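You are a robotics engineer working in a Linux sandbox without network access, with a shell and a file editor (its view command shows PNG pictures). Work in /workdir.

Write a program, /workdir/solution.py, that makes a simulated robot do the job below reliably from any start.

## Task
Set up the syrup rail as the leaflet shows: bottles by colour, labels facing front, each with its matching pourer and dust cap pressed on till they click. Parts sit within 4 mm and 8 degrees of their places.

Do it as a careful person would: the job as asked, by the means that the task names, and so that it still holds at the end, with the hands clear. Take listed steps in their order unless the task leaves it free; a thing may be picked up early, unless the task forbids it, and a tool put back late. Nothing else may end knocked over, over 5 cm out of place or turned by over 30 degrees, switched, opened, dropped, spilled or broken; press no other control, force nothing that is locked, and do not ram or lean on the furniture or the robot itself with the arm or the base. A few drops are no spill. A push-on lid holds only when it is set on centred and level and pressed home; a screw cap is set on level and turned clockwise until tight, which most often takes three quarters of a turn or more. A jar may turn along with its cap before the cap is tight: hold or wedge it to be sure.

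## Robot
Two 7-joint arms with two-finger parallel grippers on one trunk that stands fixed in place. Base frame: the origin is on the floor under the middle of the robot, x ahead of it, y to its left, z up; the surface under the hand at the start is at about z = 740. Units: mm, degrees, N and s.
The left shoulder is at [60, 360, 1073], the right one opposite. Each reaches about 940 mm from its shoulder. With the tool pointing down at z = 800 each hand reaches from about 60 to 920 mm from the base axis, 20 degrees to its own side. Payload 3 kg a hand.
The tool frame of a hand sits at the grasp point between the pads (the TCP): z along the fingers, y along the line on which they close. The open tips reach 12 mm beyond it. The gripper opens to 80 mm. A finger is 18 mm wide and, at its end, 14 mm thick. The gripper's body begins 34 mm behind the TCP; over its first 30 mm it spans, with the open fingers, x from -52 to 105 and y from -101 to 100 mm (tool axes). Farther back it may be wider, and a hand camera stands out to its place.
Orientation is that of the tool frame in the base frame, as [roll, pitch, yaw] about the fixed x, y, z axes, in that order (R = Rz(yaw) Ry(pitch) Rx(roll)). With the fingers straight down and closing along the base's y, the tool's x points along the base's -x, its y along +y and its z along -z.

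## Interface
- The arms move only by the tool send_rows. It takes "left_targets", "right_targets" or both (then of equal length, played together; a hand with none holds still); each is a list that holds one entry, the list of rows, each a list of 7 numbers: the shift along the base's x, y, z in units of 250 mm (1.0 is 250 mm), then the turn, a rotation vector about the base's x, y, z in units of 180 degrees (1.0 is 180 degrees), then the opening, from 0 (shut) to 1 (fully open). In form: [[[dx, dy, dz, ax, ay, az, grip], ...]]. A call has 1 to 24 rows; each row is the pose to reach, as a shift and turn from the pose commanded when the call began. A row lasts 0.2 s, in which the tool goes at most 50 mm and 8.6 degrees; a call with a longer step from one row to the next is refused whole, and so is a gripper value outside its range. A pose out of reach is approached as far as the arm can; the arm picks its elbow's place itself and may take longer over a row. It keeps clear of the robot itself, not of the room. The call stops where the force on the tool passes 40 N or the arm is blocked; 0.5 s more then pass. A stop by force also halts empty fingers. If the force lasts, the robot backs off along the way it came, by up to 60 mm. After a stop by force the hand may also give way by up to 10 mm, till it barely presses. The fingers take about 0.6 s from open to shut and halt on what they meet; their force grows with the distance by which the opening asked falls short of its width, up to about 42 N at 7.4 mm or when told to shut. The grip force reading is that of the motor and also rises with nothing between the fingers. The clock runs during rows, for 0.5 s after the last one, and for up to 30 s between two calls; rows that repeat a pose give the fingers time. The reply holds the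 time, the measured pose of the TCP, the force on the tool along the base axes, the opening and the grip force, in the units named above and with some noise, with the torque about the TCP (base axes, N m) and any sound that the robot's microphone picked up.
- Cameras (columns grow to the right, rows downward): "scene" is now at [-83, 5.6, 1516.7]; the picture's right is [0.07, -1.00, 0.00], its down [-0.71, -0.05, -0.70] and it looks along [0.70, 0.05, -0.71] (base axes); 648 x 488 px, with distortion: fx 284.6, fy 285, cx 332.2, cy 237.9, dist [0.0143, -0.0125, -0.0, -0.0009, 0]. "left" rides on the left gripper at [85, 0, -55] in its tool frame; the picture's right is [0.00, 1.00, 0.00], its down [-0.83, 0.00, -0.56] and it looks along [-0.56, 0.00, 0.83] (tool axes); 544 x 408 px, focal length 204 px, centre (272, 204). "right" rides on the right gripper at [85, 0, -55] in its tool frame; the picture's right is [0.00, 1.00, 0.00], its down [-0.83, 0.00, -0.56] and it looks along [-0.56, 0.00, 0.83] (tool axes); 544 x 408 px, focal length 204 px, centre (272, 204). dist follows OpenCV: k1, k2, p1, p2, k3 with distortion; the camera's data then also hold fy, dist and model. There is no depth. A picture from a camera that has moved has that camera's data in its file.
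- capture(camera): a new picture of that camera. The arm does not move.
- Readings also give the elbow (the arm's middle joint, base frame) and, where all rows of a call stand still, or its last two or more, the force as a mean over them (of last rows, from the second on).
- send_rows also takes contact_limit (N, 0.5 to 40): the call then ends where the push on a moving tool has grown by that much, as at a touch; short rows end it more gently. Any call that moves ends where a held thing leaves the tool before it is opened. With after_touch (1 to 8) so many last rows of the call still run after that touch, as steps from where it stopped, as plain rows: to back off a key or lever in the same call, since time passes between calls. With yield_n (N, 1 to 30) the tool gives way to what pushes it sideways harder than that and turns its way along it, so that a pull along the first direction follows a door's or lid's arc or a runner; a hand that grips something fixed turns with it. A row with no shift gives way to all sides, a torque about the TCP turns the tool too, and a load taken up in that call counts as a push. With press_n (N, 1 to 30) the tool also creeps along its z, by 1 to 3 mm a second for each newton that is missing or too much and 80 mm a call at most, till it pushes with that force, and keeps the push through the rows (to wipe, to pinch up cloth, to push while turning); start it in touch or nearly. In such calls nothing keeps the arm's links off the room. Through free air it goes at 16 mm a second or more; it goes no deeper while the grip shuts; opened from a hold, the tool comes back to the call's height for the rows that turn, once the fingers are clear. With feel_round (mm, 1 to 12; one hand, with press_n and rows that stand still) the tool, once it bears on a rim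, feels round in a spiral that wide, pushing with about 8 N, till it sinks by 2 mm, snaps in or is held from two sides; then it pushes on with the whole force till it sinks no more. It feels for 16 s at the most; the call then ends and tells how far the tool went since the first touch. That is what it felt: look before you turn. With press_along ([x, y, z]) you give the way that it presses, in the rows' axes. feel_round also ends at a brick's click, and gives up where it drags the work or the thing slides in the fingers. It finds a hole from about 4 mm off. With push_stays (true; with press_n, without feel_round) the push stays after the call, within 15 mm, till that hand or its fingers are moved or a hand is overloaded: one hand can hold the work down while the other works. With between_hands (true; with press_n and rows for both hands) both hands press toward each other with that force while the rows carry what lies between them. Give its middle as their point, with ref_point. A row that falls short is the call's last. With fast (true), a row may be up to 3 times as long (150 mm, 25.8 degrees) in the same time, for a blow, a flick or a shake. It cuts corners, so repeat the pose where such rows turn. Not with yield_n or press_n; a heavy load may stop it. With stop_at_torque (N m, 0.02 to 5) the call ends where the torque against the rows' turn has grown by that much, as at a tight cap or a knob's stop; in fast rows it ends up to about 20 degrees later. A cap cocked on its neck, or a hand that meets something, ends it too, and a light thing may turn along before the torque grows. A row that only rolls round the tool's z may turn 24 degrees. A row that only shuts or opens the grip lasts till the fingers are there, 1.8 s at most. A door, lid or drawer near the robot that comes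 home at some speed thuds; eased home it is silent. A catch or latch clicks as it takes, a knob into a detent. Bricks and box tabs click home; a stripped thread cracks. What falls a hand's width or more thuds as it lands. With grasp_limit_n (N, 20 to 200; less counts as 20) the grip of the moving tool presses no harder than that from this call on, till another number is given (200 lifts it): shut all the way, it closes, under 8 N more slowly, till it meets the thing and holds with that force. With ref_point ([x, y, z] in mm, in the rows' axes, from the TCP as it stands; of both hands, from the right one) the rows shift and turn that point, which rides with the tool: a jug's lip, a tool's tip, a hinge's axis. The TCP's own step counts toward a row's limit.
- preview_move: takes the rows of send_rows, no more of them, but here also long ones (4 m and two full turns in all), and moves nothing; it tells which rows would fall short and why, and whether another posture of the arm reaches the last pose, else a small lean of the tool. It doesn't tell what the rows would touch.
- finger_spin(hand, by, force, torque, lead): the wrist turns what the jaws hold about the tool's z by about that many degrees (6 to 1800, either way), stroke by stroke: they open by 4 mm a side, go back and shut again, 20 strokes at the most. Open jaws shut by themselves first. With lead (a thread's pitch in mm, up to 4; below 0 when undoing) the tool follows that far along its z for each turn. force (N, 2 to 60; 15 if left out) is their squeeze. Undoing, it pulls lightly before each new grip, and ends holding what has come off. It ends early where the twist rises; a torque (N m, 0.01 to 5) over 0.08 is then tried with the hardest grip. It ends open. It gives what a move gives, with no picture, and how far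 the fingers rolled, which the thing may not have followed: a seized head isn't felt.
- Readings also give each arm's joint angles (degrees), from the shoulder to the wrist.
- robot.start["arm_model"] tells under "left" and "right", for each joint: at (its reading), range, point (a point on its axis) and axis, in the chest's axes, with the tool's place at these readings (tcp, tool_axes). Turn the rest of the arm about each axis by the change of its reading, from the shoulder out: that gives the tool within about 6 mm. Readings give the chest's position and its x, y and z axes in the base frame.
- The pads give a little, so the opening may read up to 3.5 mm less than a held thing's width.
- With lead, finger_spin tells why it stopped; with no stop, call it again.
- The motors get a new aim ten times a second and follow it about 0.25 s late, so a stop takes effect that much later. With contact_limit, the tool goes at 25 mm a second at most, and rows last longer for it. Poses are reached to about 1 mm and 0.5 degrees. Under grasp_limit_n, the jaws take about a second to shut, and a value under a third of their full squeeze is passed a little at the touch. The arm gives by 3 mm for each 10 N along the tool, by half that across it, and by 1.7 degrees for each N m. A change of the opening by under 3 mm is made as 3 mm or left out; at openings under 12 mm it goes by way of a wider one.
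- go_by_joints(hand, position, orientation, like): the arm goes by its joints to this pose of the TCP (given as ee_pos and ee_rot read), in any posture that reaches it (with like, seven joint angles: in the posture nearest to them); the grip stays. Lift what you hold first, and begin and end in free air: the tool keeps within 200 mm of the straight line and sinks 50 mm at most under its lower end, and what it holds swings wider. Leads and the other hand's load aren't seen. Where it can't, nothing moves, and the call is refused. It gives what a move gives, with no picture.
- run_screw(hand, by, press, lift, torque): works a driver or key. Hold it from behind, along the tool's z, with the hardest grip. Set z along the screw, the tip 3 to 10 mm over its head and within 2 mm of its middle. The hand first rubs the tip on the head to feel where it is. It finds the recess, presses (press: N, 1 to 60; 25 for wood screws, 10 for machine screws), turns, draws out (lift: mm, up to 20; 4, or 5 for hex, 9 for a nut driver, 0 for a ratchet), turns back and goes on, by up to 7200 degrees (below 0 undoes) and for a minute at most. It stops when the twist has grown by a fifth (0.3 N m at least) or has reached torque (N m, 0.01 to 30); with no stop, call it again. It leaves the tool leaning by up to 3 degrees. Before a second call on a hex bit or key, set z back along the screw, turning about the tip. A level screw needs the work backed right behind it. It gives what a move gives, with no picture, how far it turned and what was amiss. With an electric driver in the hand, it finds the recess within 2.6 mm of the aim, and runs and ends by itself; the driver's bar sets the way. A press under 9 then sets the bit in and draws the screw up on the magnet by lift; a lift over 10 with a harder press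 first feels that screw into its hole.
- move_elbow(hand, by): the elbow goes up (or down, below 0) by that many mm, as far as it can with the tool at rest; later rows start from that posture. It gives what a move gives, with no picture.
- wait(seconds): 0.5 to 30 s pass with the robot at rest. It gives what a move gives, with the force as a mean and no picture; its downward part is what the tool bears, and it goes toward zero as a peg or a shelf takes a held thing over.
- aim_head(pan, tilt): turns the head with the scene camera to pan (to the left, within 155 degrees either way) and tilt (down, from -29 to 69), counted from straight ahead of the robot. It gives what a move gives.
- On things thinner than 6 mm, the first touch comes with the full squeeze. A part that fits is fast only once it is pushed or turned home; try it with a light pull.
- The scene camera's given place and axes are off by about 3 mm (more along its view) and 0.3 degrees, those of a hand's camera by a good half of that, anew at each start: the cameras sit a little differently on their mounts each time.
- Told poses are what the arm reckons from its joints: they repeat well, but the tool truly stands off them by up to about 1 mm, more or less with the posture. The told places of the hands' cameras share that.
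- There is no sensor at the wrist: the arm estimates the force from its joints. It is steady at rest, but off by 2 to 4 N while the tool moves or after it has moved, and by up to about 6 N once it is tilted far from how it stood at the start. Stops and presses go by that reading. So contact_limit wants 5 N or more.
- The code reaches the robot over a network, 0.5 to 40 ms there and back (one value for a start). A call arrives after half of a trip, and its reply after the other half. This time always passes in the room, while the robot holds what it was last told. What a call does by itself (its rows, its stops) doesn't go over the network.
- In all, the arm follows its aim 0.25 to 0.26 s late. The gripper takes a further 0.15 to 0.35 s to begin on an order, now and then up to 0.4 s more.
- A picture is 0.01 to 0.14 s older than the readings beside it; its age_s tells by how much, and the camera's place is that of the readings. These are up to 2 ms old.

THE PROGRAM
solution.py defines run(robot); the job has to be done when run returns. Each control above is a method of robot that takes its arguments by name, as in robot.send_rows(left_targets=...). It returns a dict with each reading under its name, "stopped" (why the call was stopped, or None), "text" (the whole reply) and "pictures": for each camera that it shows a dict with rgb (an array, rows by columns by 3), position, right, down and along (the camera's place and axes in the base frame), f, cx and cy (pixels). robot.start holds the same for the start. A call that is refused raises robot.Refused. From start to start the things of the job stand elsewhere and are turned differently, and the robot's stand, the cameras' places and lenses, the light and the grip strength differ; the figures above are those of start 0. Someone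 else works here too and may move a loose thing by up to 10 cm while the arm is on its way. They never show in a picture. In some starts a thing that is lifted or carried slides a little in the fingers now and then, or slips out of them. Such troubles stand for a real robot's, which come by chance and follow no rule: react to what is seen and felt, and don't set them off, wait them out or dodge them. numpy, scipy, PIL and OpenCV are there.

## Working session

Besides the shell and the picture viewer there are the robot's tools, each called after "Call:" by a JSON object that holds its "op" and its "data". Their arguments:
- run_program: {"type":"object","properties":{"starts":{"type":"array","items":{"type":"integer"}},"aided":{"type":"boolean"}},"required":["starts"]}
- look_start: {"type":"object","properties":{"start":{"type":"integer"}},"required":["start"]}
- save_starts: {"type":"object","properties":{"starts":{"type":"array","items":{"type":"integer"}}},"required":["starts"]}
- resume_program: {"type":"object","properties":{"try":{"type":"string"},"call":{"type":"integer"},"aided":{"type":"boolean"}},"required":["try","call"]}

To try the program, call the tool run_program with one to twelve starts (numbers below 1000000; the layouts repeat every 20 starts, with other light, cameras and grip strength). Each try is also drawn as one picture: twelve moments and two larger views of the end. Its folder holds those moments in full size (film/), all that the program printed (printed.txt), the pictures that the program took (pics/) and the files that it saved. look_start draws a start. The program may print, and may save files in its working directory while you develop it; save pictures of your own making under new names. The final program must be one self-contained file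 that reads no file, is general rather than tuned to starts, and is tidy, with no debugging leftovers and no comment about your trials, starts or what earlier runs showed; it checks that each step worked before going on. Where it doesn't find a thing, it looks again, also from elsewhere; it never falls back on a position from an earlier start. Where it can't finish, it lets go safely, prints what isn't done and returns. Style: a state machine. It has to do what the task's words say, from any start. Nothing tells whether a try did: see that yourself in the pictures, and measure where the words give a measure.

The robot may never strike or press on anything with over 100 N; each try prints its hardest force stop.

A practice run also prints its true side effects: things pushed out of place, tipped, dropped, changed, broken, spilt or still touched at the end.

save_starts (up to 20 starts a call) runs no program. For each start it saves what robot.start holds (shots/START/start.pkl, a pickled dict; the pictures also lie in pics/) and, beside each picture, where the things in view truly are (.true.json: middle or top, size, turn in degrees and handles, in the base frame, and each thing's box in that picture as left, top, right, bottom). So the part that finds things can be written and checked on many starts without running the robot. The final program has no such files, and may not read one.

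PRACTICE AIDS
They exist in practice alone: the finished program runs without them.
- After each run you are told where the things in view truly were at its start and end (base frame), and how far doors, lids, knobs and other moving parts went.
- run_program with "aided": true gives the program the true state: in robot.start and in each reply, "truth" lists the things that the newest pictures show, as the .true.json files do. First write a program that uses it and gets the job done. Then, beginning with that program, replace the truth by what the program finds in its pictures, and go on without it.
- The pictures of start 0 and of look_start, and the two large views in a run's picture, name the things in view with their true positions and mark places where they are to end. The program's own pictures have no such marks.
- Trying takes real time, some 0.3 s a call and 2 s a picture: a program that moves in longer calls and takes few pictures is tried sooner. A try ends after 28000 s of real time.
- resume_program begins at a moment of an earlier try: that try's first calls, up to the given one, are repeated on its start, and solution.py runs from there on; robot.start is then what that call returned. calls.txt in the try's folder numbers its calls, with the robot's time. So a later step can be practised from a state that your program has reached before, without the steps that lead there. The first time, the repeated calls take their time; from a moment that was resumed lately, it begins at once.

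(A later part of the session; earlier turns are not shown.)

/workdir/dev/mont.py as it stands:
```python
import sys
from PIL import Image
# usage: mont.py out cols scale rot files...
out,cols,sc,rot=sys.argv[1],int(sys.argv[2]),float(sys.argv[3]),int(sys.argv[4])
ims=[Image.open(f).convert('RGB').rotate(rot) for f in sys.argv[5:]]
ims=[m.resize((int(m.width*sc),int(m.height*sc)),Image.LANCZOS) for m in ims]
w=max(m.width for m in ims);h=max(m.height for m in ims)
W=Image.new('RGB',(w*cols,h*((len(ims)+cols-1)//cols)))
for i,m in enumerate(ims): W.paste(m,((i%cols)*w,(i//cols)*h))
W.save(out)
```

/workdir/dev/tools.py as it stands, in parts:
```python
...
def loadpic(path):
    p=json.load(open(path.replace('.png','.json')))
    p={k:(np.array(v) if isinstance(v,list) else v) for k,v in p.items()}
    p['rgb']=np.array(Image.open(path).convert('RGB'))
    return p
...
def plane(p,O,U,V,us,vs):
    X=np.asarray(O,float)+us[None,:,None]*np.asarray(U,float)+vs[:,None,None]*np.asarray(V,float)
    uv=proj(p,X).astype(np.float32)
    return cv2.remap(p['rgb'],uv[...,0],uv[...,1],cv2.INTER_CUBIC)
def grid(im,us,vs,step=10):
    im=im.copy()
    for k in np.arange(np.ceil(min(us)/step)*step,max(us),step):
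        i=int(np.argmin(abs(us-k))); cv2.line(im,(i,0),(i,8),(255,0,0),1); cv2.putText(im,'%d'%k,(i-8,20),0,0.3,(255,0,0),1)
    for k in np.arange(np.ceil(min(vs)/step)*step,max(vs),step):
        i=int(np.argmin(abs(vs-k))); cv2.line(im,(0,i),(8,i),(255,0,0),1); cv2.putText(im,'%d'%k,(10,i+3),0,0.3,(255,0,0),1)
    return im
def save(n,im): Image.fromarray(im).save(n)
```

```bash
cd /workdir; D=$(ls -d runs/* | tail -1); cat $D/printed.txt | cut -c1-220 | sed "s/'size': [^]]*], //" ; python3 dev/mont.py v/a.png 3 1.15 180 $(ls $D/pics/*left.png | sed -n 2,7p)
```

```text
 l p [ 450.4   90.1 1079.5] e [0.4 0.4 0.5] q [ 43 -20 -17 146  52  45 -99] F [0.1 1.3 0.7] gap 79.9 t 6.1 []
 r p [ 450.1 -200.  1060.2] e [-0.  -0.1 -0.1] q [ 11 -22  11 143   5  58  19] F [-1.   2.3  1.1] gap 32.6 t 6.8 []
 r p [ 450.  -200.2 1060.7] e [-0.2  0.2  0.5] q [ 18 -21   4 142   2  59 -25] F [-2.7  0.8 -0.2] gap 32.6 t 8.5 []
 r p [ 449.8 -200.  1059.9] e [0.1 0.1 0. ] q [ 24 -21  -2 143  -1  58 -67] F [-0.9  0.9 -0.4] gap 32.6 t 10.3 []
 r p [ 449.7 -199.7 1059.8] e [-0.1  0.1 -0.2] q [  31  -21   -8  143   -3   59 -110] F [-2.3  0.9 -0.5] gap 32.6 t 12.0 []
 r p [ 449.7 -200.2 1060.4] e [ 0.2 -0.4  0.4] q [  38  -22  -15  143   -6   58 -153] F [-1.9  0.5 -0.9] gap 32.6 t 13.7 []
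 r p [ 450.2 -200.5 1059.2] e [ 0.4  0.6 -0.5] q [  30  -21  -27  151   61   62 -123] F [-0.4  2.3  2.8] gap 32.6 t 17.2 []
grip l p [493.5 249.5 897.1] e [-0.1  0.1 -0.1] q [ -6   1  21 147   0  32  14] F [-0.3  0.   0.6] gap 26.3 t 29.2 []
over l p [650.7  45.6 949.6] e [ 0.1 -0.2 -0. ] q [  7  30  25  97 -15  56 -42] F [-0.1 -0.1 -3.8] gap 26.3 t 37.0 []
down 2 0 l p [650.6  44.6 903.1] e [0.1 0.3 0. ] q [  8  34  24  98 -17  51 -41] F [ 0.  -0.1 -3. ] gap 26.3 t 41.2 ["stopped in row 19 (left hand): the force on the tool changed by as much as was asked; the commanded po
{'name': 'small curacao bottle', 'centre': [650.0, 44.0, 830.0], 'yaw': 170.0, 'tilt': 0, 'foot_top_z': [746.0, 914.0]} [718.0, 33.0, 762.0]
over l p [652.3  45.3 950.8] e [-0.3  0.4 -0. ] q [  6  31  25  97 -14  56 -42] F [ 0.  -0.5 -4.1] gap 26.3 t 44.2 []
down 3 0 l p [652.7  46.  941. ] e [ 0.3 -0.3 -0. ] q [  7  31  24  97 -16  55 -42] F [-0.1 -0.5 -2.1] gap 26.3 t 45.9 ["stopped in row 6 (left hand): the force on the tool changed by as much as was asked; the commanded 
{'name': 'small curacao bottle', 'centre': [654.0, 46.0, 868.0], 'yaw': 170.0, 'tilt': 0, 'foot_top_z': [784.0, 952.0]} [718.0, 33.0, 762.0]
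over l p [653.8  45.2 950.7] e [-0.3  0.5 -0. ] q [  7  31  25  96 -14  56 -42] F [ 0.2  0.7 -4.1] gap 26.3 t 48.0 []
down 4 0 l p [653.7  45.5 941. ] e [-0.1 -0.2  0. ] q [  7  31  24  97 -15  55 -42] F [-0.3 -0.7 -2.2] gap 26.3 t 49.7 ["stopped in row 6 (left hand): the force on the tool changed by as much as was asked; the commanded 
{'name': 'small curacao bottle', 'centre': [654.0, 45.0, 868.0], 'yaw': 170.0, 'tilt': 0, 'foot_top_z': [784.0, 952.0]} [718.0, 33.0, 762.0]
over l p [649.2  49.6 949.4] e [-0.2 -0.2  0. ] q [  6  30  25  99 -15  55 -42] F [ 0.1 -0.5 -4.5] gap 26.3 t 51.9 []
down 0 4 l p [648.9  48.7 940.9] e [0.2 0.1 0. ] q [  7  31  24  98 -15  55 -42] F [-0.1  1.  -2.5] gap 26.3 t 53.5 ["stopped in row 6 (left hand): the force on the tool changed by as much as was asked; the commanded pos
{'name': 'small curacao bottle', 'centre': [649.0, 49.0, 868.0], 'yaw': 170.0, 'tilt': 1, 'foot_top_z': [783.0, 952.0]} [718.0, 33.0, 762.0]
over l p [655.9  45.8 949.9] e [0.2 0.2 0. ] q [  7  31  24  96 -15  57 -42] F [-0.1 -0.9 -4.9] gap 26.3 t 55.8 []
down 6 0 l p [655.6  45.9 941. ] e [-0.3  0.1 -0. ] q [  7  32  24  97 -15  55 -42] F [-0.1 -0.3 -2.2] gap 26.3 t 57.4 ["stopped in row 6 (left hand): the force on the tool changed by as much as was asked; the commanded 
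{'name': 'small curacao bottle', 'centre': [656.0, 46.0, 868.0], 'yaw': 170.0, 'tilt': 0, 'foot_top_z': [784.0, 952.0]} [718.0, 33.0, 762.0]
over l p [649.2  45.9 950. ] e [-0.3 -0.3  0. ] q [  7  30  25  98 -15  55 -42] F [-0.3 -0.9 -4.2] gap 26.3 t 59.5 []
down 0 0 l p [649.3  44.4 903.2] e [-0.   0.1  0. ] q [  8  34  23  99 -17  51 -41] F [-0.6 -0.2 -2.8] gap 26.3 t 63.8 ["stopped in row 19 (left hand): the force on the tool changed by as much as was asked; the commanded
{'name': 'small curacao bottle', 'centre': [650.0, 45.0, 830.0], 'yaw': 170.0, 'tilt': 0, 'foot_top_z': [746.0, 914.0]} [718.0, 33.0, 762.0]
{'name': 'small curacao bottle', 'centre': [649.0, 45.0, 830.0], 'yaw': 170.0, 'tilt': 0, 'foot_top_z': [746.0, 914.0]}
over r p [650.9  45.1 955.9] e [ 0.1 -0.2 -0. ] q [ 10  41  33  83 -24  63  17] F [-1.2  0.9  0.4] gap 25.9 t 83.5 []
down 2 0 r p [651.   45.8 933.7] e [-0.4  0.3  0. ] q [ 11  43  32  82 -24  62  17] F [-1.6  0.4  0.7] gap 25.9 t 87.0 ["stopped in row 15 (right hand): the force on the tool changed by as much as was asked; the commande
{'name': 'blue pourer', 'centre': [651.0, 45.0, 931.0], 'yaw': -60.0, 'tilt': 1, 'foot_top_z': [897.0, 966.0]} [650.0, 45.0, 830.0]
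over r p [652.   44.9 956.2] e [ 0.1 -0.2 -0. ] q [ 10  41  32  82 -23  63  17] F [-1.3  1.3 -0.3] gap 25.9 t 89.5 []
down 3 0 r p [651.5  45.6 933.6] e [ 0.   0.4 -0. ] q [ 10  43  32  83 -24  62  17] F [-2.4  1.9  2.2] gap 25.9 t 92.8 ["stopped in row 14 (right hand): the force on the tool changed by as much as was asked; the commande
{'name': 'blue pourer', 'centre': [651.0, 45.0, 931.0], 'yaw': -60.0, 'tilt': 1, 'foot_top_z': [897.0, 965.0]} [650.0, 45.0, 830.0]
over r p [653.   45.2 956.3] e [-0.4  0.3  0. ] q [ 11  41  32  81 -23  64  16] F [-2.4  1.5  0.1] gap 25.9 t 95.4 []
down 4 0 r p [653.1  45.7 934. ] e [ 0.1 -0.1  0. ] q [ 11  42  31  83 -24  61  17] F [-2.2  1.6  1.9] gap 25.9 t 98.8 ["stopped in row 14 (right hand): the force on the tool changed by as much as was asked; the commande
{'name': 'blue pourer', 'centre': [653.0, 45.0, 931.0], 'yaw': -60.0, 'tilt': 0, 'foot_top_z': [897.0, 966.0]} [651.0, 45.0, 830.0]
over r p [649.3  48.8 956.7] e [ 0.1 -0.2 -0. ] q [ 11  41  32  82 -23  63  17] F [-0.8  0.1 -1.4] gap 25.9 t 101.5 []
down 0 4 r p [649.5  48.8 933.8] e [ 0.1 -0.2 -0. ] q [ 11  42  31  83 -23  61  17] F [-0.6 -0.2  1.8] gap 25.9 t 104.7 ["stopped in row 13 (right hand): the force on the tool changed by as much as was asked; the command
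{'name': 'blue pourer', 'centre': [649.0, 48.0, 931.0], 'yaw': -60.0, 'tilt': 0, 'foot_top_z': [897.0, 966.0]} [649.0, 47.0, 830.0]
over r p [648.9  50.  955.6] e [ 0.1 -0.2 -0.1] q [ 11  41  31  82 -22  63  17] F [-1.1  0.7 -1.7] gap 25.9 t 107.2 []
down 0 5 r p [649.3  49.3 945.7] e [ 0.   0.4 -0.1] q [ 12  42  31  82 -22  63  17] F [-1.3  1.   2.8] gap 25.9 t 109.2 ["stopped in row 7 (right hand): the force on the tool changed by as much as was asked; the commande
{'name': 'blue pourer', 'centre': [649.0, 49.0, 943.0], 'yaw': -60.0, 'tilt': 1, 'foot_top_z': [909.0, 978.0]} [649.0, 47.0, 830.0]
over r p [655.3  45.  956.4] e [-0.4  0.3  0. ] q [ 12  41  31  80 -22  65  16] F [-2.9  1.7 -0.1] gap 25.9 t 111.7 []
down 6 0 r p [655.3  45.6 950.8] e [ 0.1 -0.2 -0. ] q [ 11  41  31  82 -22  63  16] F [-2.4  0.2  1.7] gap 25.9 t 113.3 ["stopped in row 5 (right hand): the force on the tool changed by as much as was asked; the commande
{'name': 'blue pourer', 'centre': [655.0, 45.0, 948.0], 'yaw': -60.0, 'tilt': 0, 'foot_top_z': [914.0, 983.0]} [649.0, 47.0, 830.0]
over r p [648.3  44.8 956.1] e [ 0.1  0.3 -0. ] q [ 11  40  31  83 -22  63  16] F [ 0.   1.1 -0.2] gap 25.9 t 115.6 []
down 0 0 r p [649.2  45.5 933.8] e [-0.3 -0.3 -0. ] q [ 12  42  30  84 -23  61  17] F [-1.9  1.7  0.6] gap 25.9 t 118.9 ["stopped in row 14 (right hand): the force on the tool changed by as much as was asked; the command
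{'name': 'blue pourer', 'centre': [649.0, 45.0, 931.0], 'yaw': -60.0, 'tilt': 1, 'foot_top_z': [897.0, 966.0]} [649.0, 46.0, 830.0]
push r p [649.3  46.4 932.4] e [ 0.5 -0.6 -0.1] q [ 12  41  30  84 -23  59  17] F [-4.6 -0.1 18.9] gap 25.9 t 121.8 ['heard: snap']
time_s: 121.8
left_ee_pos: [449.8, 299.8, 1050.4]
left_ee_rot: [-179.9, -0.1, -179.9]
left_ft_force: [0.6, 0.0, 0.3]
left_ft_torque: [-0.26, -0.03, 0.04]
left_finger_gap: 79.9
left_finger_force: 0.0
left_joint angles: [-6.5, -26.2, 14.6, 147.7, 7.7, 58.1, 2.6]
left_elbow: [-5.0, 332.1, 1392.1]
right_ee_pos: [649.3, 46.4, 932.4]
right_ee_rot: [179.9, 0.8, -150.1]
right_ft_force: [-4.6, -0.1, 18.9]
right_ft_torque: [-0.12, -0.16, 0.04]
right_finger_gap: 25.9
right_finger_force: 41.8
right_joint angles: [11.5, 41.4, 30.1, 84.4, -22.6, 59.4, 16.7]
right_elbow: [309.0, -267.1, 1263.0]
right joints allow a turn about the tool's z of: [110.0, -240.0]
chest position: [-0.5, -0.1, 1073.1]
chest axes: [[1.0, 0.0, 0.0004], [0.0, 1.0, 0.0001], [-0.0004, -0.0001, 1.0]]
head pan, tilt: [4.0, 45.3]
heard: snap
open r p [650.4  46.2 932.5] e [ 0.5 -0.6 -0.1] q [ 12  41  30  84 -22  60  17] F [-2.5  2.  -0.1] gap 48.1 t 124.2 []
 r p [647.4  43.6 988.3] e [-0.5  0.6  0.4] q [ 12  38  31  81 -20  67  15] F [-2.4  0.  -0.6] gap 48.1 t 125.1 []
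{'name': 'blue pourer', 'centre': [649.0, 46.0, 930.0], 'yaw': -60.0, 'tilt': 0, 'foot_top_z': [896.0, 964.0]}
over r p [651.2  46.2 987. ] e [-0.4  0.3  0. ] q [ 12  39  31  80 -21  67  15] F [-2.4  0.  -0.3] gap 15.2 t 140.1 []
down 2 0 r p [650.4  45.9 965.9] e [ 0.1 -0.2 -0. ] q [ 11  40  31  82 -21  64  16] F [-1.   1.1  1.3] gap 15.2 t 143.3 ["stopped in row 13 (right hand): the force on the tool changed by as much as was asked; the command
{'name': 'blue dust cap', 'centre': [651.0, 46.0, 961.0], 'yaw': -60.0, 'tilt': 0, 'foot_top_z': [948.0, 974.0]} [650.0, 46.0, 930.0]
over r p [652.1  45.7 987.8] e [-0.2 -0.   0. ] q [ 12  39  31  80 -21  67  15] F [-1.4  0.8  0.1] gap 15.2 t 145.8 []
down 3 0 r p [652.3  46.2 981.7] e [-0.2 -0.   0. ] q [ 12  39  31  80 -21  66  15] F [-2.   0.3  3.3] gap 15.2 t 147.5 ["stopped in row 6 (right hand): the force on the tool changed by as much as was asked; the commande
{'name': 'blue dust cap', 'centre': [652.0, 46.0, 977.0], 'yaw': -60.0, 'tilt': 0, 'foot_top_z': [964.0, 990.0]} [649.0, 46.0, 930.0]
over r p [651.9  46.2 987.6] e [0.2 0.  0. ] q [ 12  39  31  80 -20  66  15] F [-1.2  2.  -0.6] gap 15.2 t 149.6 []
down 4 0 r p [652.5  46.7 981.7] e [-0.2 -0.   0. ] q [ 12  39  30  80 -21  66  15] F [-0.4  1.6  1.7] gap 15.2 t 151.2 ["stopped in row 5 (right hand): the force on the tool changed by as much as was asked; the commande
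{'name': 'blue dust cap', 'centre': [653.0, 46.0, 977.0], 'yaw': -60.0, 'tilt': 0, 'foot_top_z': [964.0, 990.0]} [649.0, 46.0, 930.0]
over r p [648.7  50.  988.1] e [ 0.4 -0.   0. ] q [ 12  38  31  80 -20  66  15] F [-1.1  1.6 -1.6] gap 15.2 t 153.4 []
down 0 4 r p [649.5  50.2 982. ] e [-0.2 -0.   0. ] q [ 12  39  30  80 -21  66  16] F [-2.9  1.   1.4] gap 15.2 t 155.0 ["stopped in row 5 (right hand): the force on the tool changed by as much as was asked; the commande
{'name': 'blue dust cap', 'centre': [650.0, 50.0, 977.0], 'yaw': -60.0, 'tilt': 0, 'foot_top_z': [964.0, 990.0]} [649.0, 46.0, 930.0]
over r p [649.1  51.2 988.2] e [-0.2 -0.   0. ] q [ 13  39  30  80 -20  67  16] F [-1.4  0.9  0.5] gap 15.2 t 157.1 []
down 0 5 r p [649.2  51.6 981.9] e [-0.2 -0.   0. ] q [ 13  39  30  80 -20  66  16] F [-2.   1.9  2.7] gap 15.2 t 158.9 ["stopped in row 6 (right hand): the force on the tool changed by as much as was asked; the commande
{'name': 'blue dust cap', 'centre': [649.0, 51.0, 977.0], 'yaw': -60.0, 'tilt': 0, 'foot_top_z': [964.0, 990.0]} [649.0, 46.0, 930.0]
over r p [654.3  46.6 988.3] e [-0.1  0.  -0.1] q [ 12  39  30  79 -20  67  15] F [-1.2  1.  -0.4] gap 15.2 t 161.2 []
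down 6 0 r p [654.6  46.3 981.8] e [0.3 0.1 0.4] q [ 12  39  30  80 -20  66  14] F [-0.4  1.3  1.7] gap 15.2 t 162.9 ["stopped in row 6 (right hand): the force on the tool changed by as much as was asked; the commanded p
{'name': 'blue dust cap', 'centre': [655.0, 46.0, 977.0], 'yaw': -60.0, 'tilt': 0, 'foot_top_z': [964.0, 990.0]} [649.0, 46.0, 930.0]
over r p [648.7  45.8 988.6] e [ 0.4  0.1 -0.1] q [ 12  38  30  81 -20  66  15] F [-0.7  1.7 -0.8] gap 15.2 t 165.1 []
down 0 0 r p [648.7  46.  965.7] e [-0.1  0.  -0.1] q [ 12  39  30  82 -20  64  16] F [-0.9  2.   1.3] gap 15.2 t 168.4 ["stopped in row 14 (right hand): the force on the tool changed by as much as was asked; the command
{'name': 'blue dust cap', 'centre': [649.0, 46.0, 961.0], 'yaw': -60.0, 'tilt': 0, 'foot_top_z': [948.0, 974.0]} [649.0, 46.0, 930.0]
time_s: 170.7
left_ee_pos: [449.9, 299.6, 1050.6]
left_ee_rot: [-179.9, -0.1, -179.9]
left_ft_force: [-0.9, -1.0, 0.5]
left_mean force: [-0.88, -1.0, 0.55]
left_ft_torque: [-0.12, -0.12, 0.08]
left_finger_gap: 79.9
left_finger_force: 0.1
left_joint angles: [-6.5, -26.2, 14.6, 147.7, 7.7, 58.1, 2.6]
left_elbow: [-5.0, 332.1, 1392.1]
right_ee_pos: [649.3, 46.4, 964.2]
right_ee_rot: [-179.9, 0.3, -150.1]
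right_ft_force: [-2.4, 0.2, 19.8]
right_mean force: [-2.02, 0.22, 17.34]
right_ft_torque: [-0.34, 0.02, 0.06]
right_finger_gap: 15.2
right_finger_force: 42.0
right_joint angles: [12.4, 39.2, 29.4, 82.6, -20.5, 63.3, 15.6]
right_elbow: [301.1, -264.8, 1273.1]
right joints allow a turn about the tool's z of: [110.0, -240.0]
chest position: [-0.5, -0.1, 1073.1]
chest axes: [[1.0, 0.0, 0.0004], [0.0, 1.0, 0.0001], [-0.0004, -0.0001, 1.0]]
head pan, tilt: [4.0, 45.3]
heard: snap
open r p [649.2  46.2 964.3] e [ 0.1 -0.3 -0.1] q [ 12  39  29  83 -20  63  16] F [-1.5  0.8  0.9] gap 48.1 t 173.1 []
 r p [ 648.6   45.9 1018.8] e [0.  0.1 0.4] q [ 12  36  30  79 -18  70  14] F [-1.6  0.3 -0.9] gap 48.1 t 174.0 []
```

View /workdir/v/a.png

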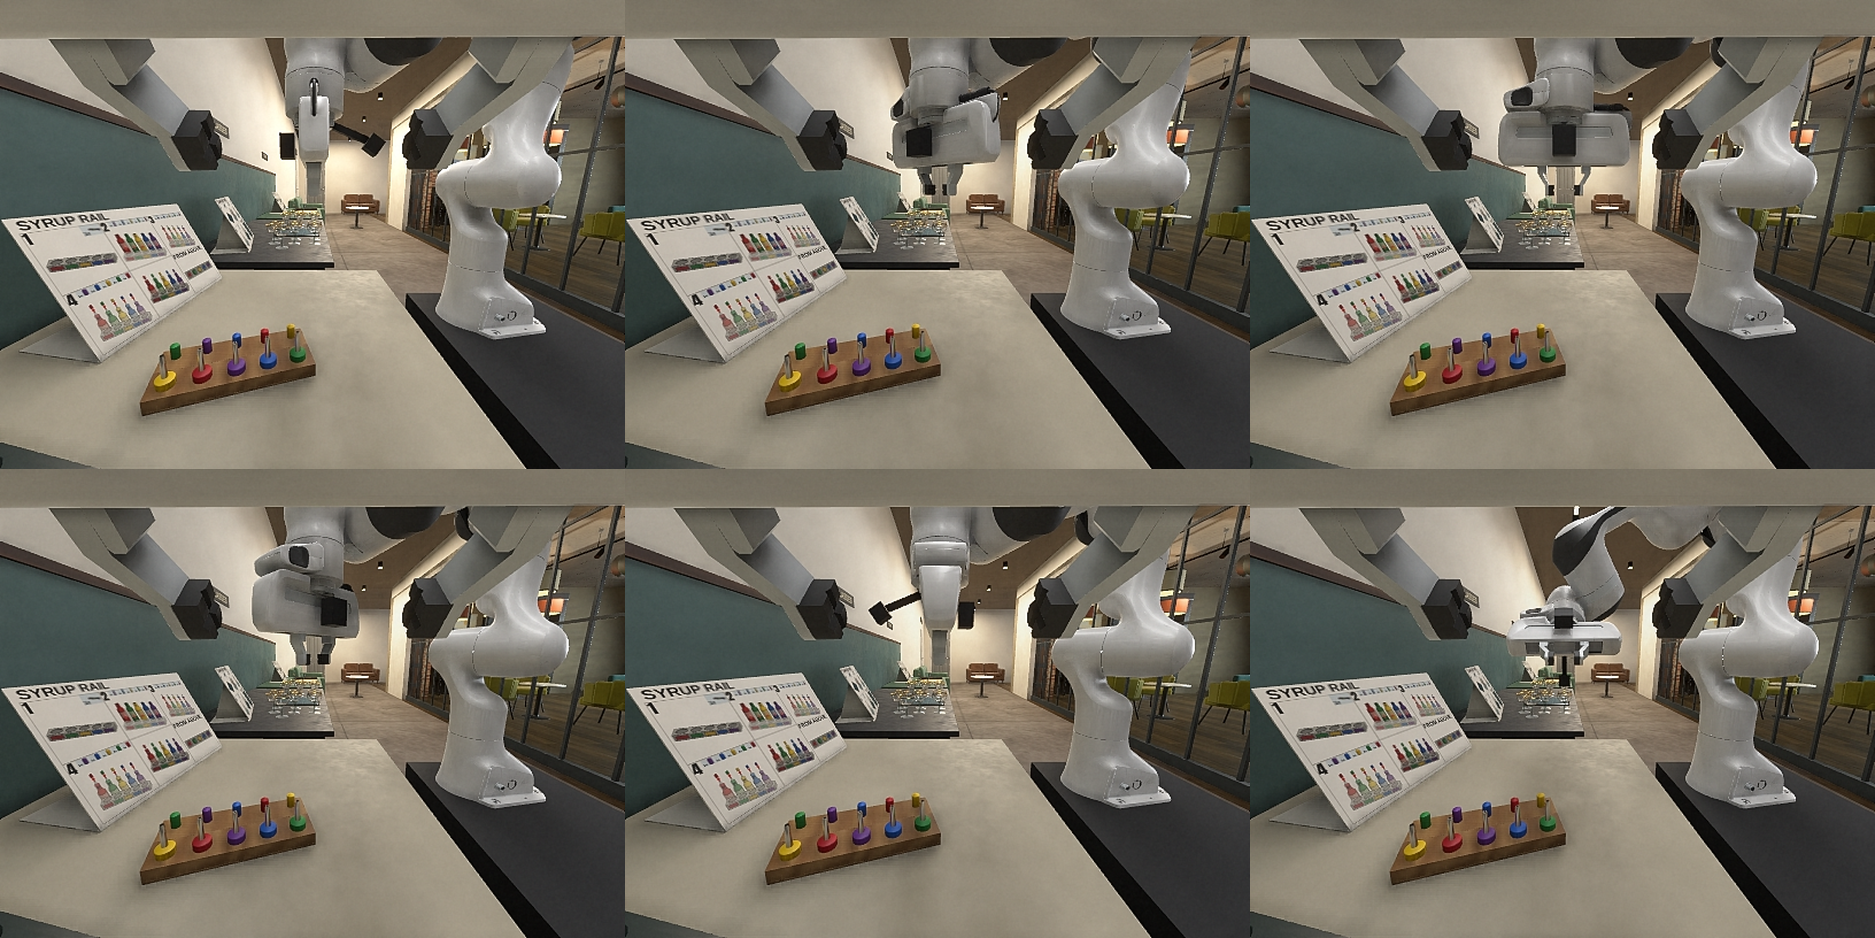

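```bash
cd /workdir; python3 - <<'EOF'
import sys; sys.path.insert(0,'dev')
from tools import *
F=sorted(glob.glob('runs/007_start0/pics/*left.png'))[1:7]
ims=[]
for k in (0,2,4):
    p=loadpic(F[k])
    us=np.arange(-130,130,.42);vs=np.arange(270,-30,-.42)
    ims.append(grid(plane(p,[450,-200,1060],[1,0,0],[0,0,1],us,vs),us,vs,20))
save('v/a.png',np.hstack(ims))
ims=[]
for s in range(20):
    p=loadpic(f'shots/{s}/pics/000_scene.png')
    us=np.arange(750,-800,-4.2);vs=np.arange(1300,150,-4.2)
    im=plane(p,[0,0,740],[0,1,0],[1,0,0],us,vs)
    for x in range(200,1300,200): cv2.line(im,(0,int((1300-x)/4.2)),(400,int((1300-x)/4.2)),(255,0,0),1)
    for y in range(-600,700,200): cv2.line(im,(int((750-y)/4.2),0),(int((750-y)/4.2),400),(255,0,0),1)
    cv2.putText(im,str(s),(5,20),0,0.7,(0,255,0),2)
    ims.append(im)
save('v/b.png',np.vstack([np.hstack(ims[i*5:i*5+5]) for i in range(4)]))
EOF
```

```text
(no output)
```

View /workdir/v/a.png

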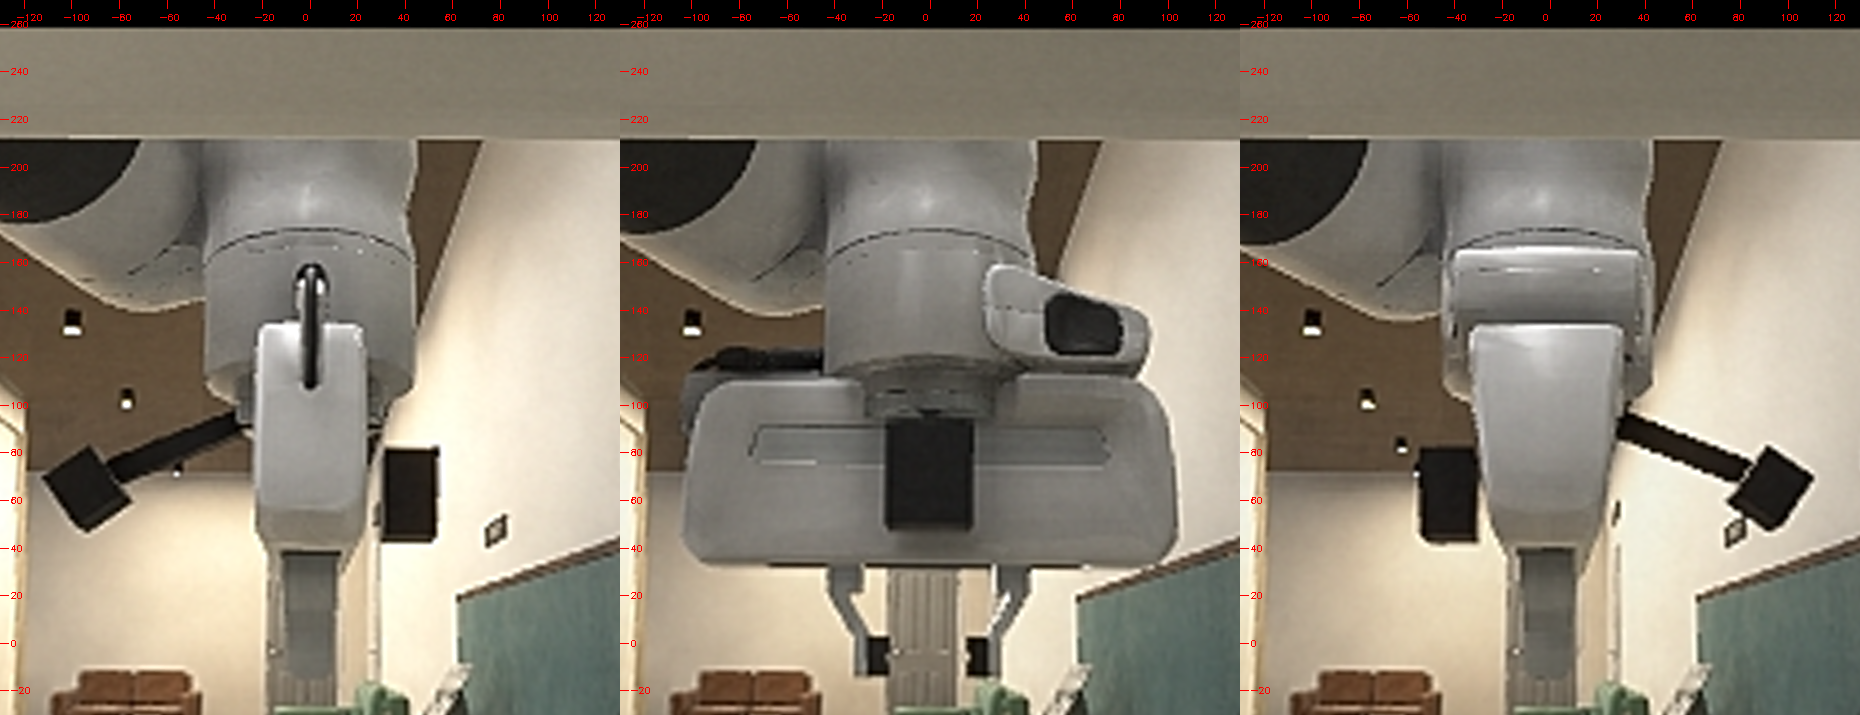

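View /workdir/v/b.png

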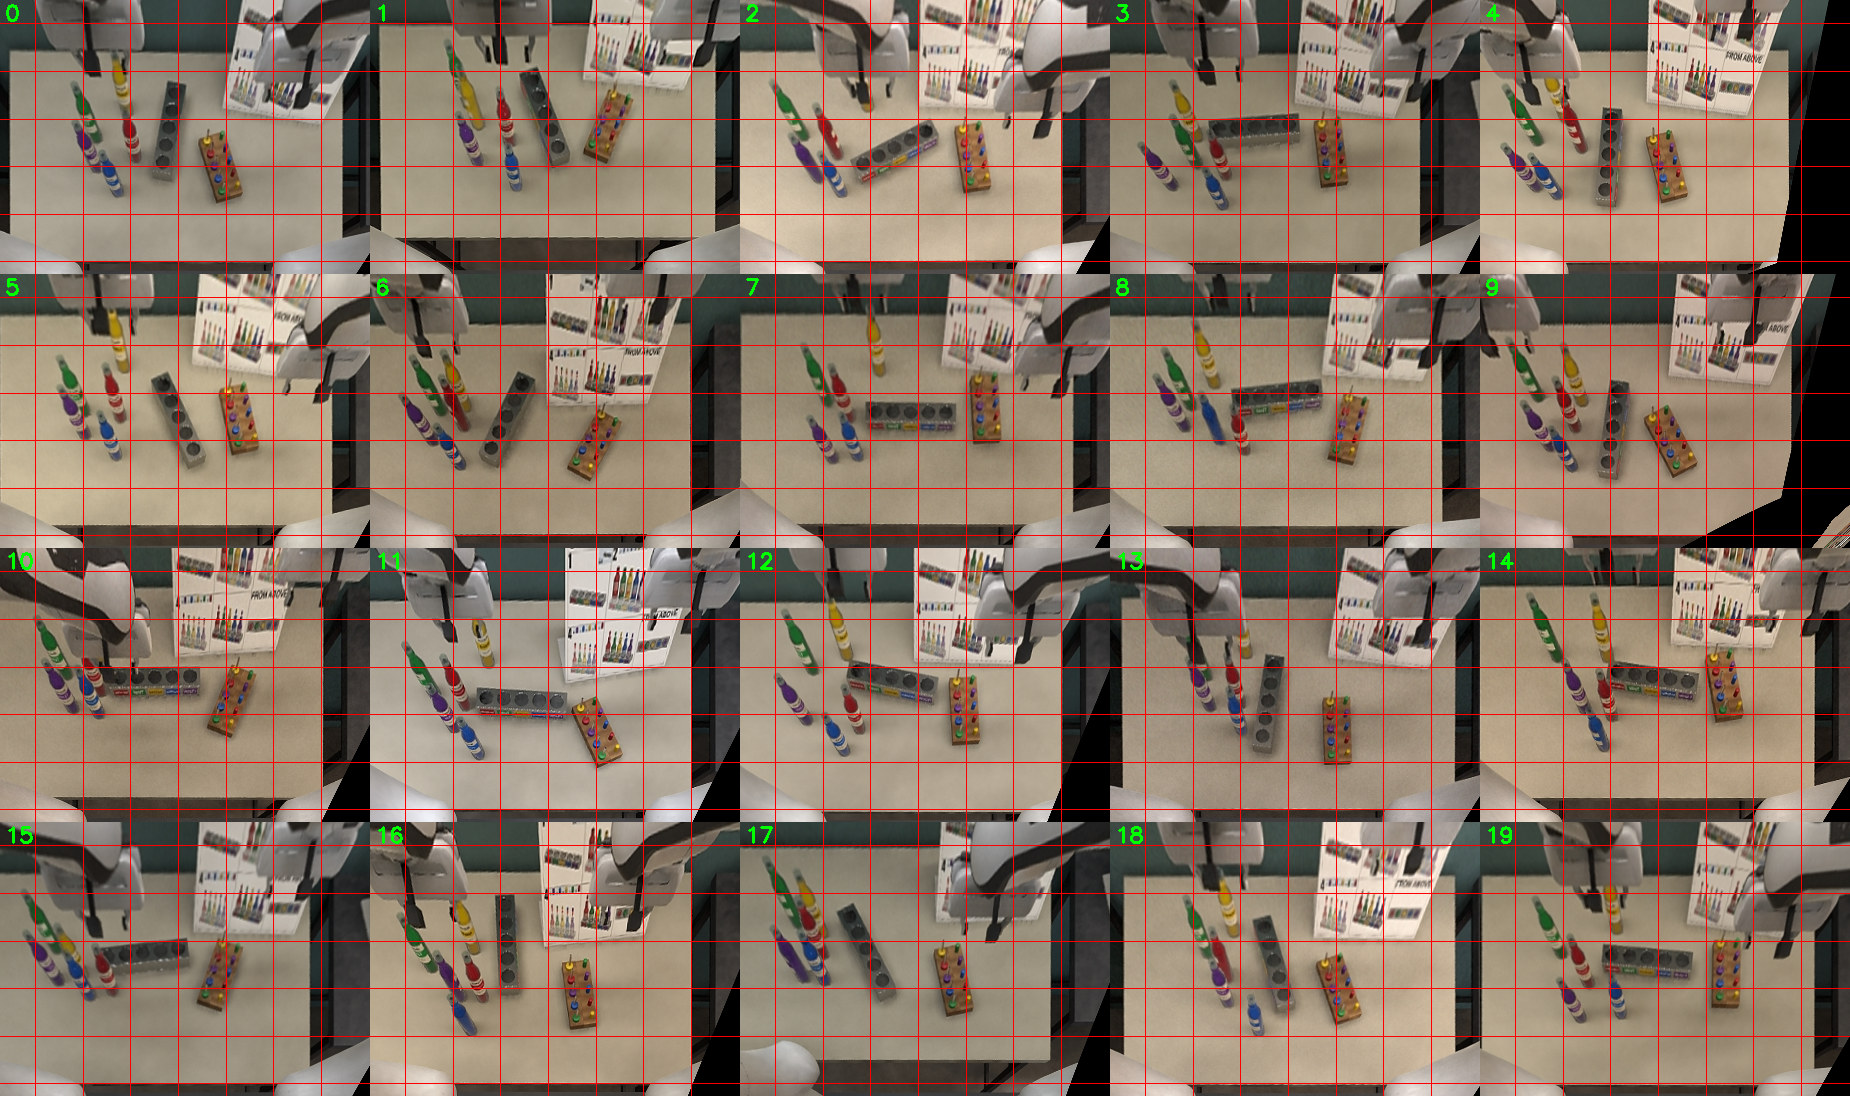

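```bash
cd /workdir; python3 - <<'EOF'
import sys; sys.path.insert(0,'dev')
from tools import *
P='runs/003_start0/pics/'
def tri(obs):
    A=np.zeros((3,3));b=np.zeros(3)
    for f,(u,v) in obs:
        p=loadpic(P+f); u=543-(u/1.7-0.2); v=407-(v/1.7-0.2)
        d=p['along']+p['right']*(u-p['cx'])/p['f']+p['down']*(v-p['cy'])/p['f']; d/=np.linalg.norm(d)
        M=np.eye(3)-np.outer(d,d);A+=M;b+=M@p['position']
    return np.linalg.solve(A,b)
TL=tri([('005_right.png',(1282-924,162)),('010_right.png',(973-924,856-693))])
TR=tri([('005_right.png',(1804-924,166)),('010_right.png',(1512-924,858-693))])
BL=tri([('005_right.png',(1279-924,528)),('010_right.png',(971-924,1238-693)),('015_right.png',(178,375))])
BR=tri([('005_right.png',(1796-924,538)),('010_right.png',(1507-924,1248-693)),('015_right.png',(748,382))])
print(TL,TR,BL,BR,np.linalg.norm(TL-TR),np.linalg.norm(BL-BR),np.linalg.norm(TL-BL),np.linalg.norm(TR-BR),TL-BL,TR-BR)
ims=[]
for f in ['runs/003_start0/pics/024_right.png','runs/004_start0/pics/101_left.png']:
    p=loadpic(f)
    a=np.radians(17);U=[np.cos(a),np.sin(a),0];V=[-np.sin(a),np.cos(a),0]
    us=np.arange(-160,160,.3);vs=np.arange(40,-100,-.3)
    ims.append(grid(plane(p,[577.4,-149.6,764],U,V,us,vs),us,vs))
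A=np.vstack(ims)
p=loadpic('runs/003_start0/pics/049_left.png')
c=Image.fromarray(p['rgb'][250:330,160:230]).resize((700,800),Image.BICUBIC)
B=np.zeros((A.shape[0],700,3),np.uint8);B[:800]=np.array(c)
save('v/a.png',np.hstack([A,B]))
EOF
```

```text
[ 989.19856153 -211.12511435 1007.87513657] [ 924.11583388 -627.6531421  1005.63108023] [ 841.91944191 -187.02006364  746.46541839] [ 776.96847858 -603.8053332   744.53096358] 421.58794470750195 421.82025872723733 301.0103541496487 300.65650346540417 [147.27911962 -24.10505071 261.40971818] [147.1473553  -23.8478089  261.10011665]
```

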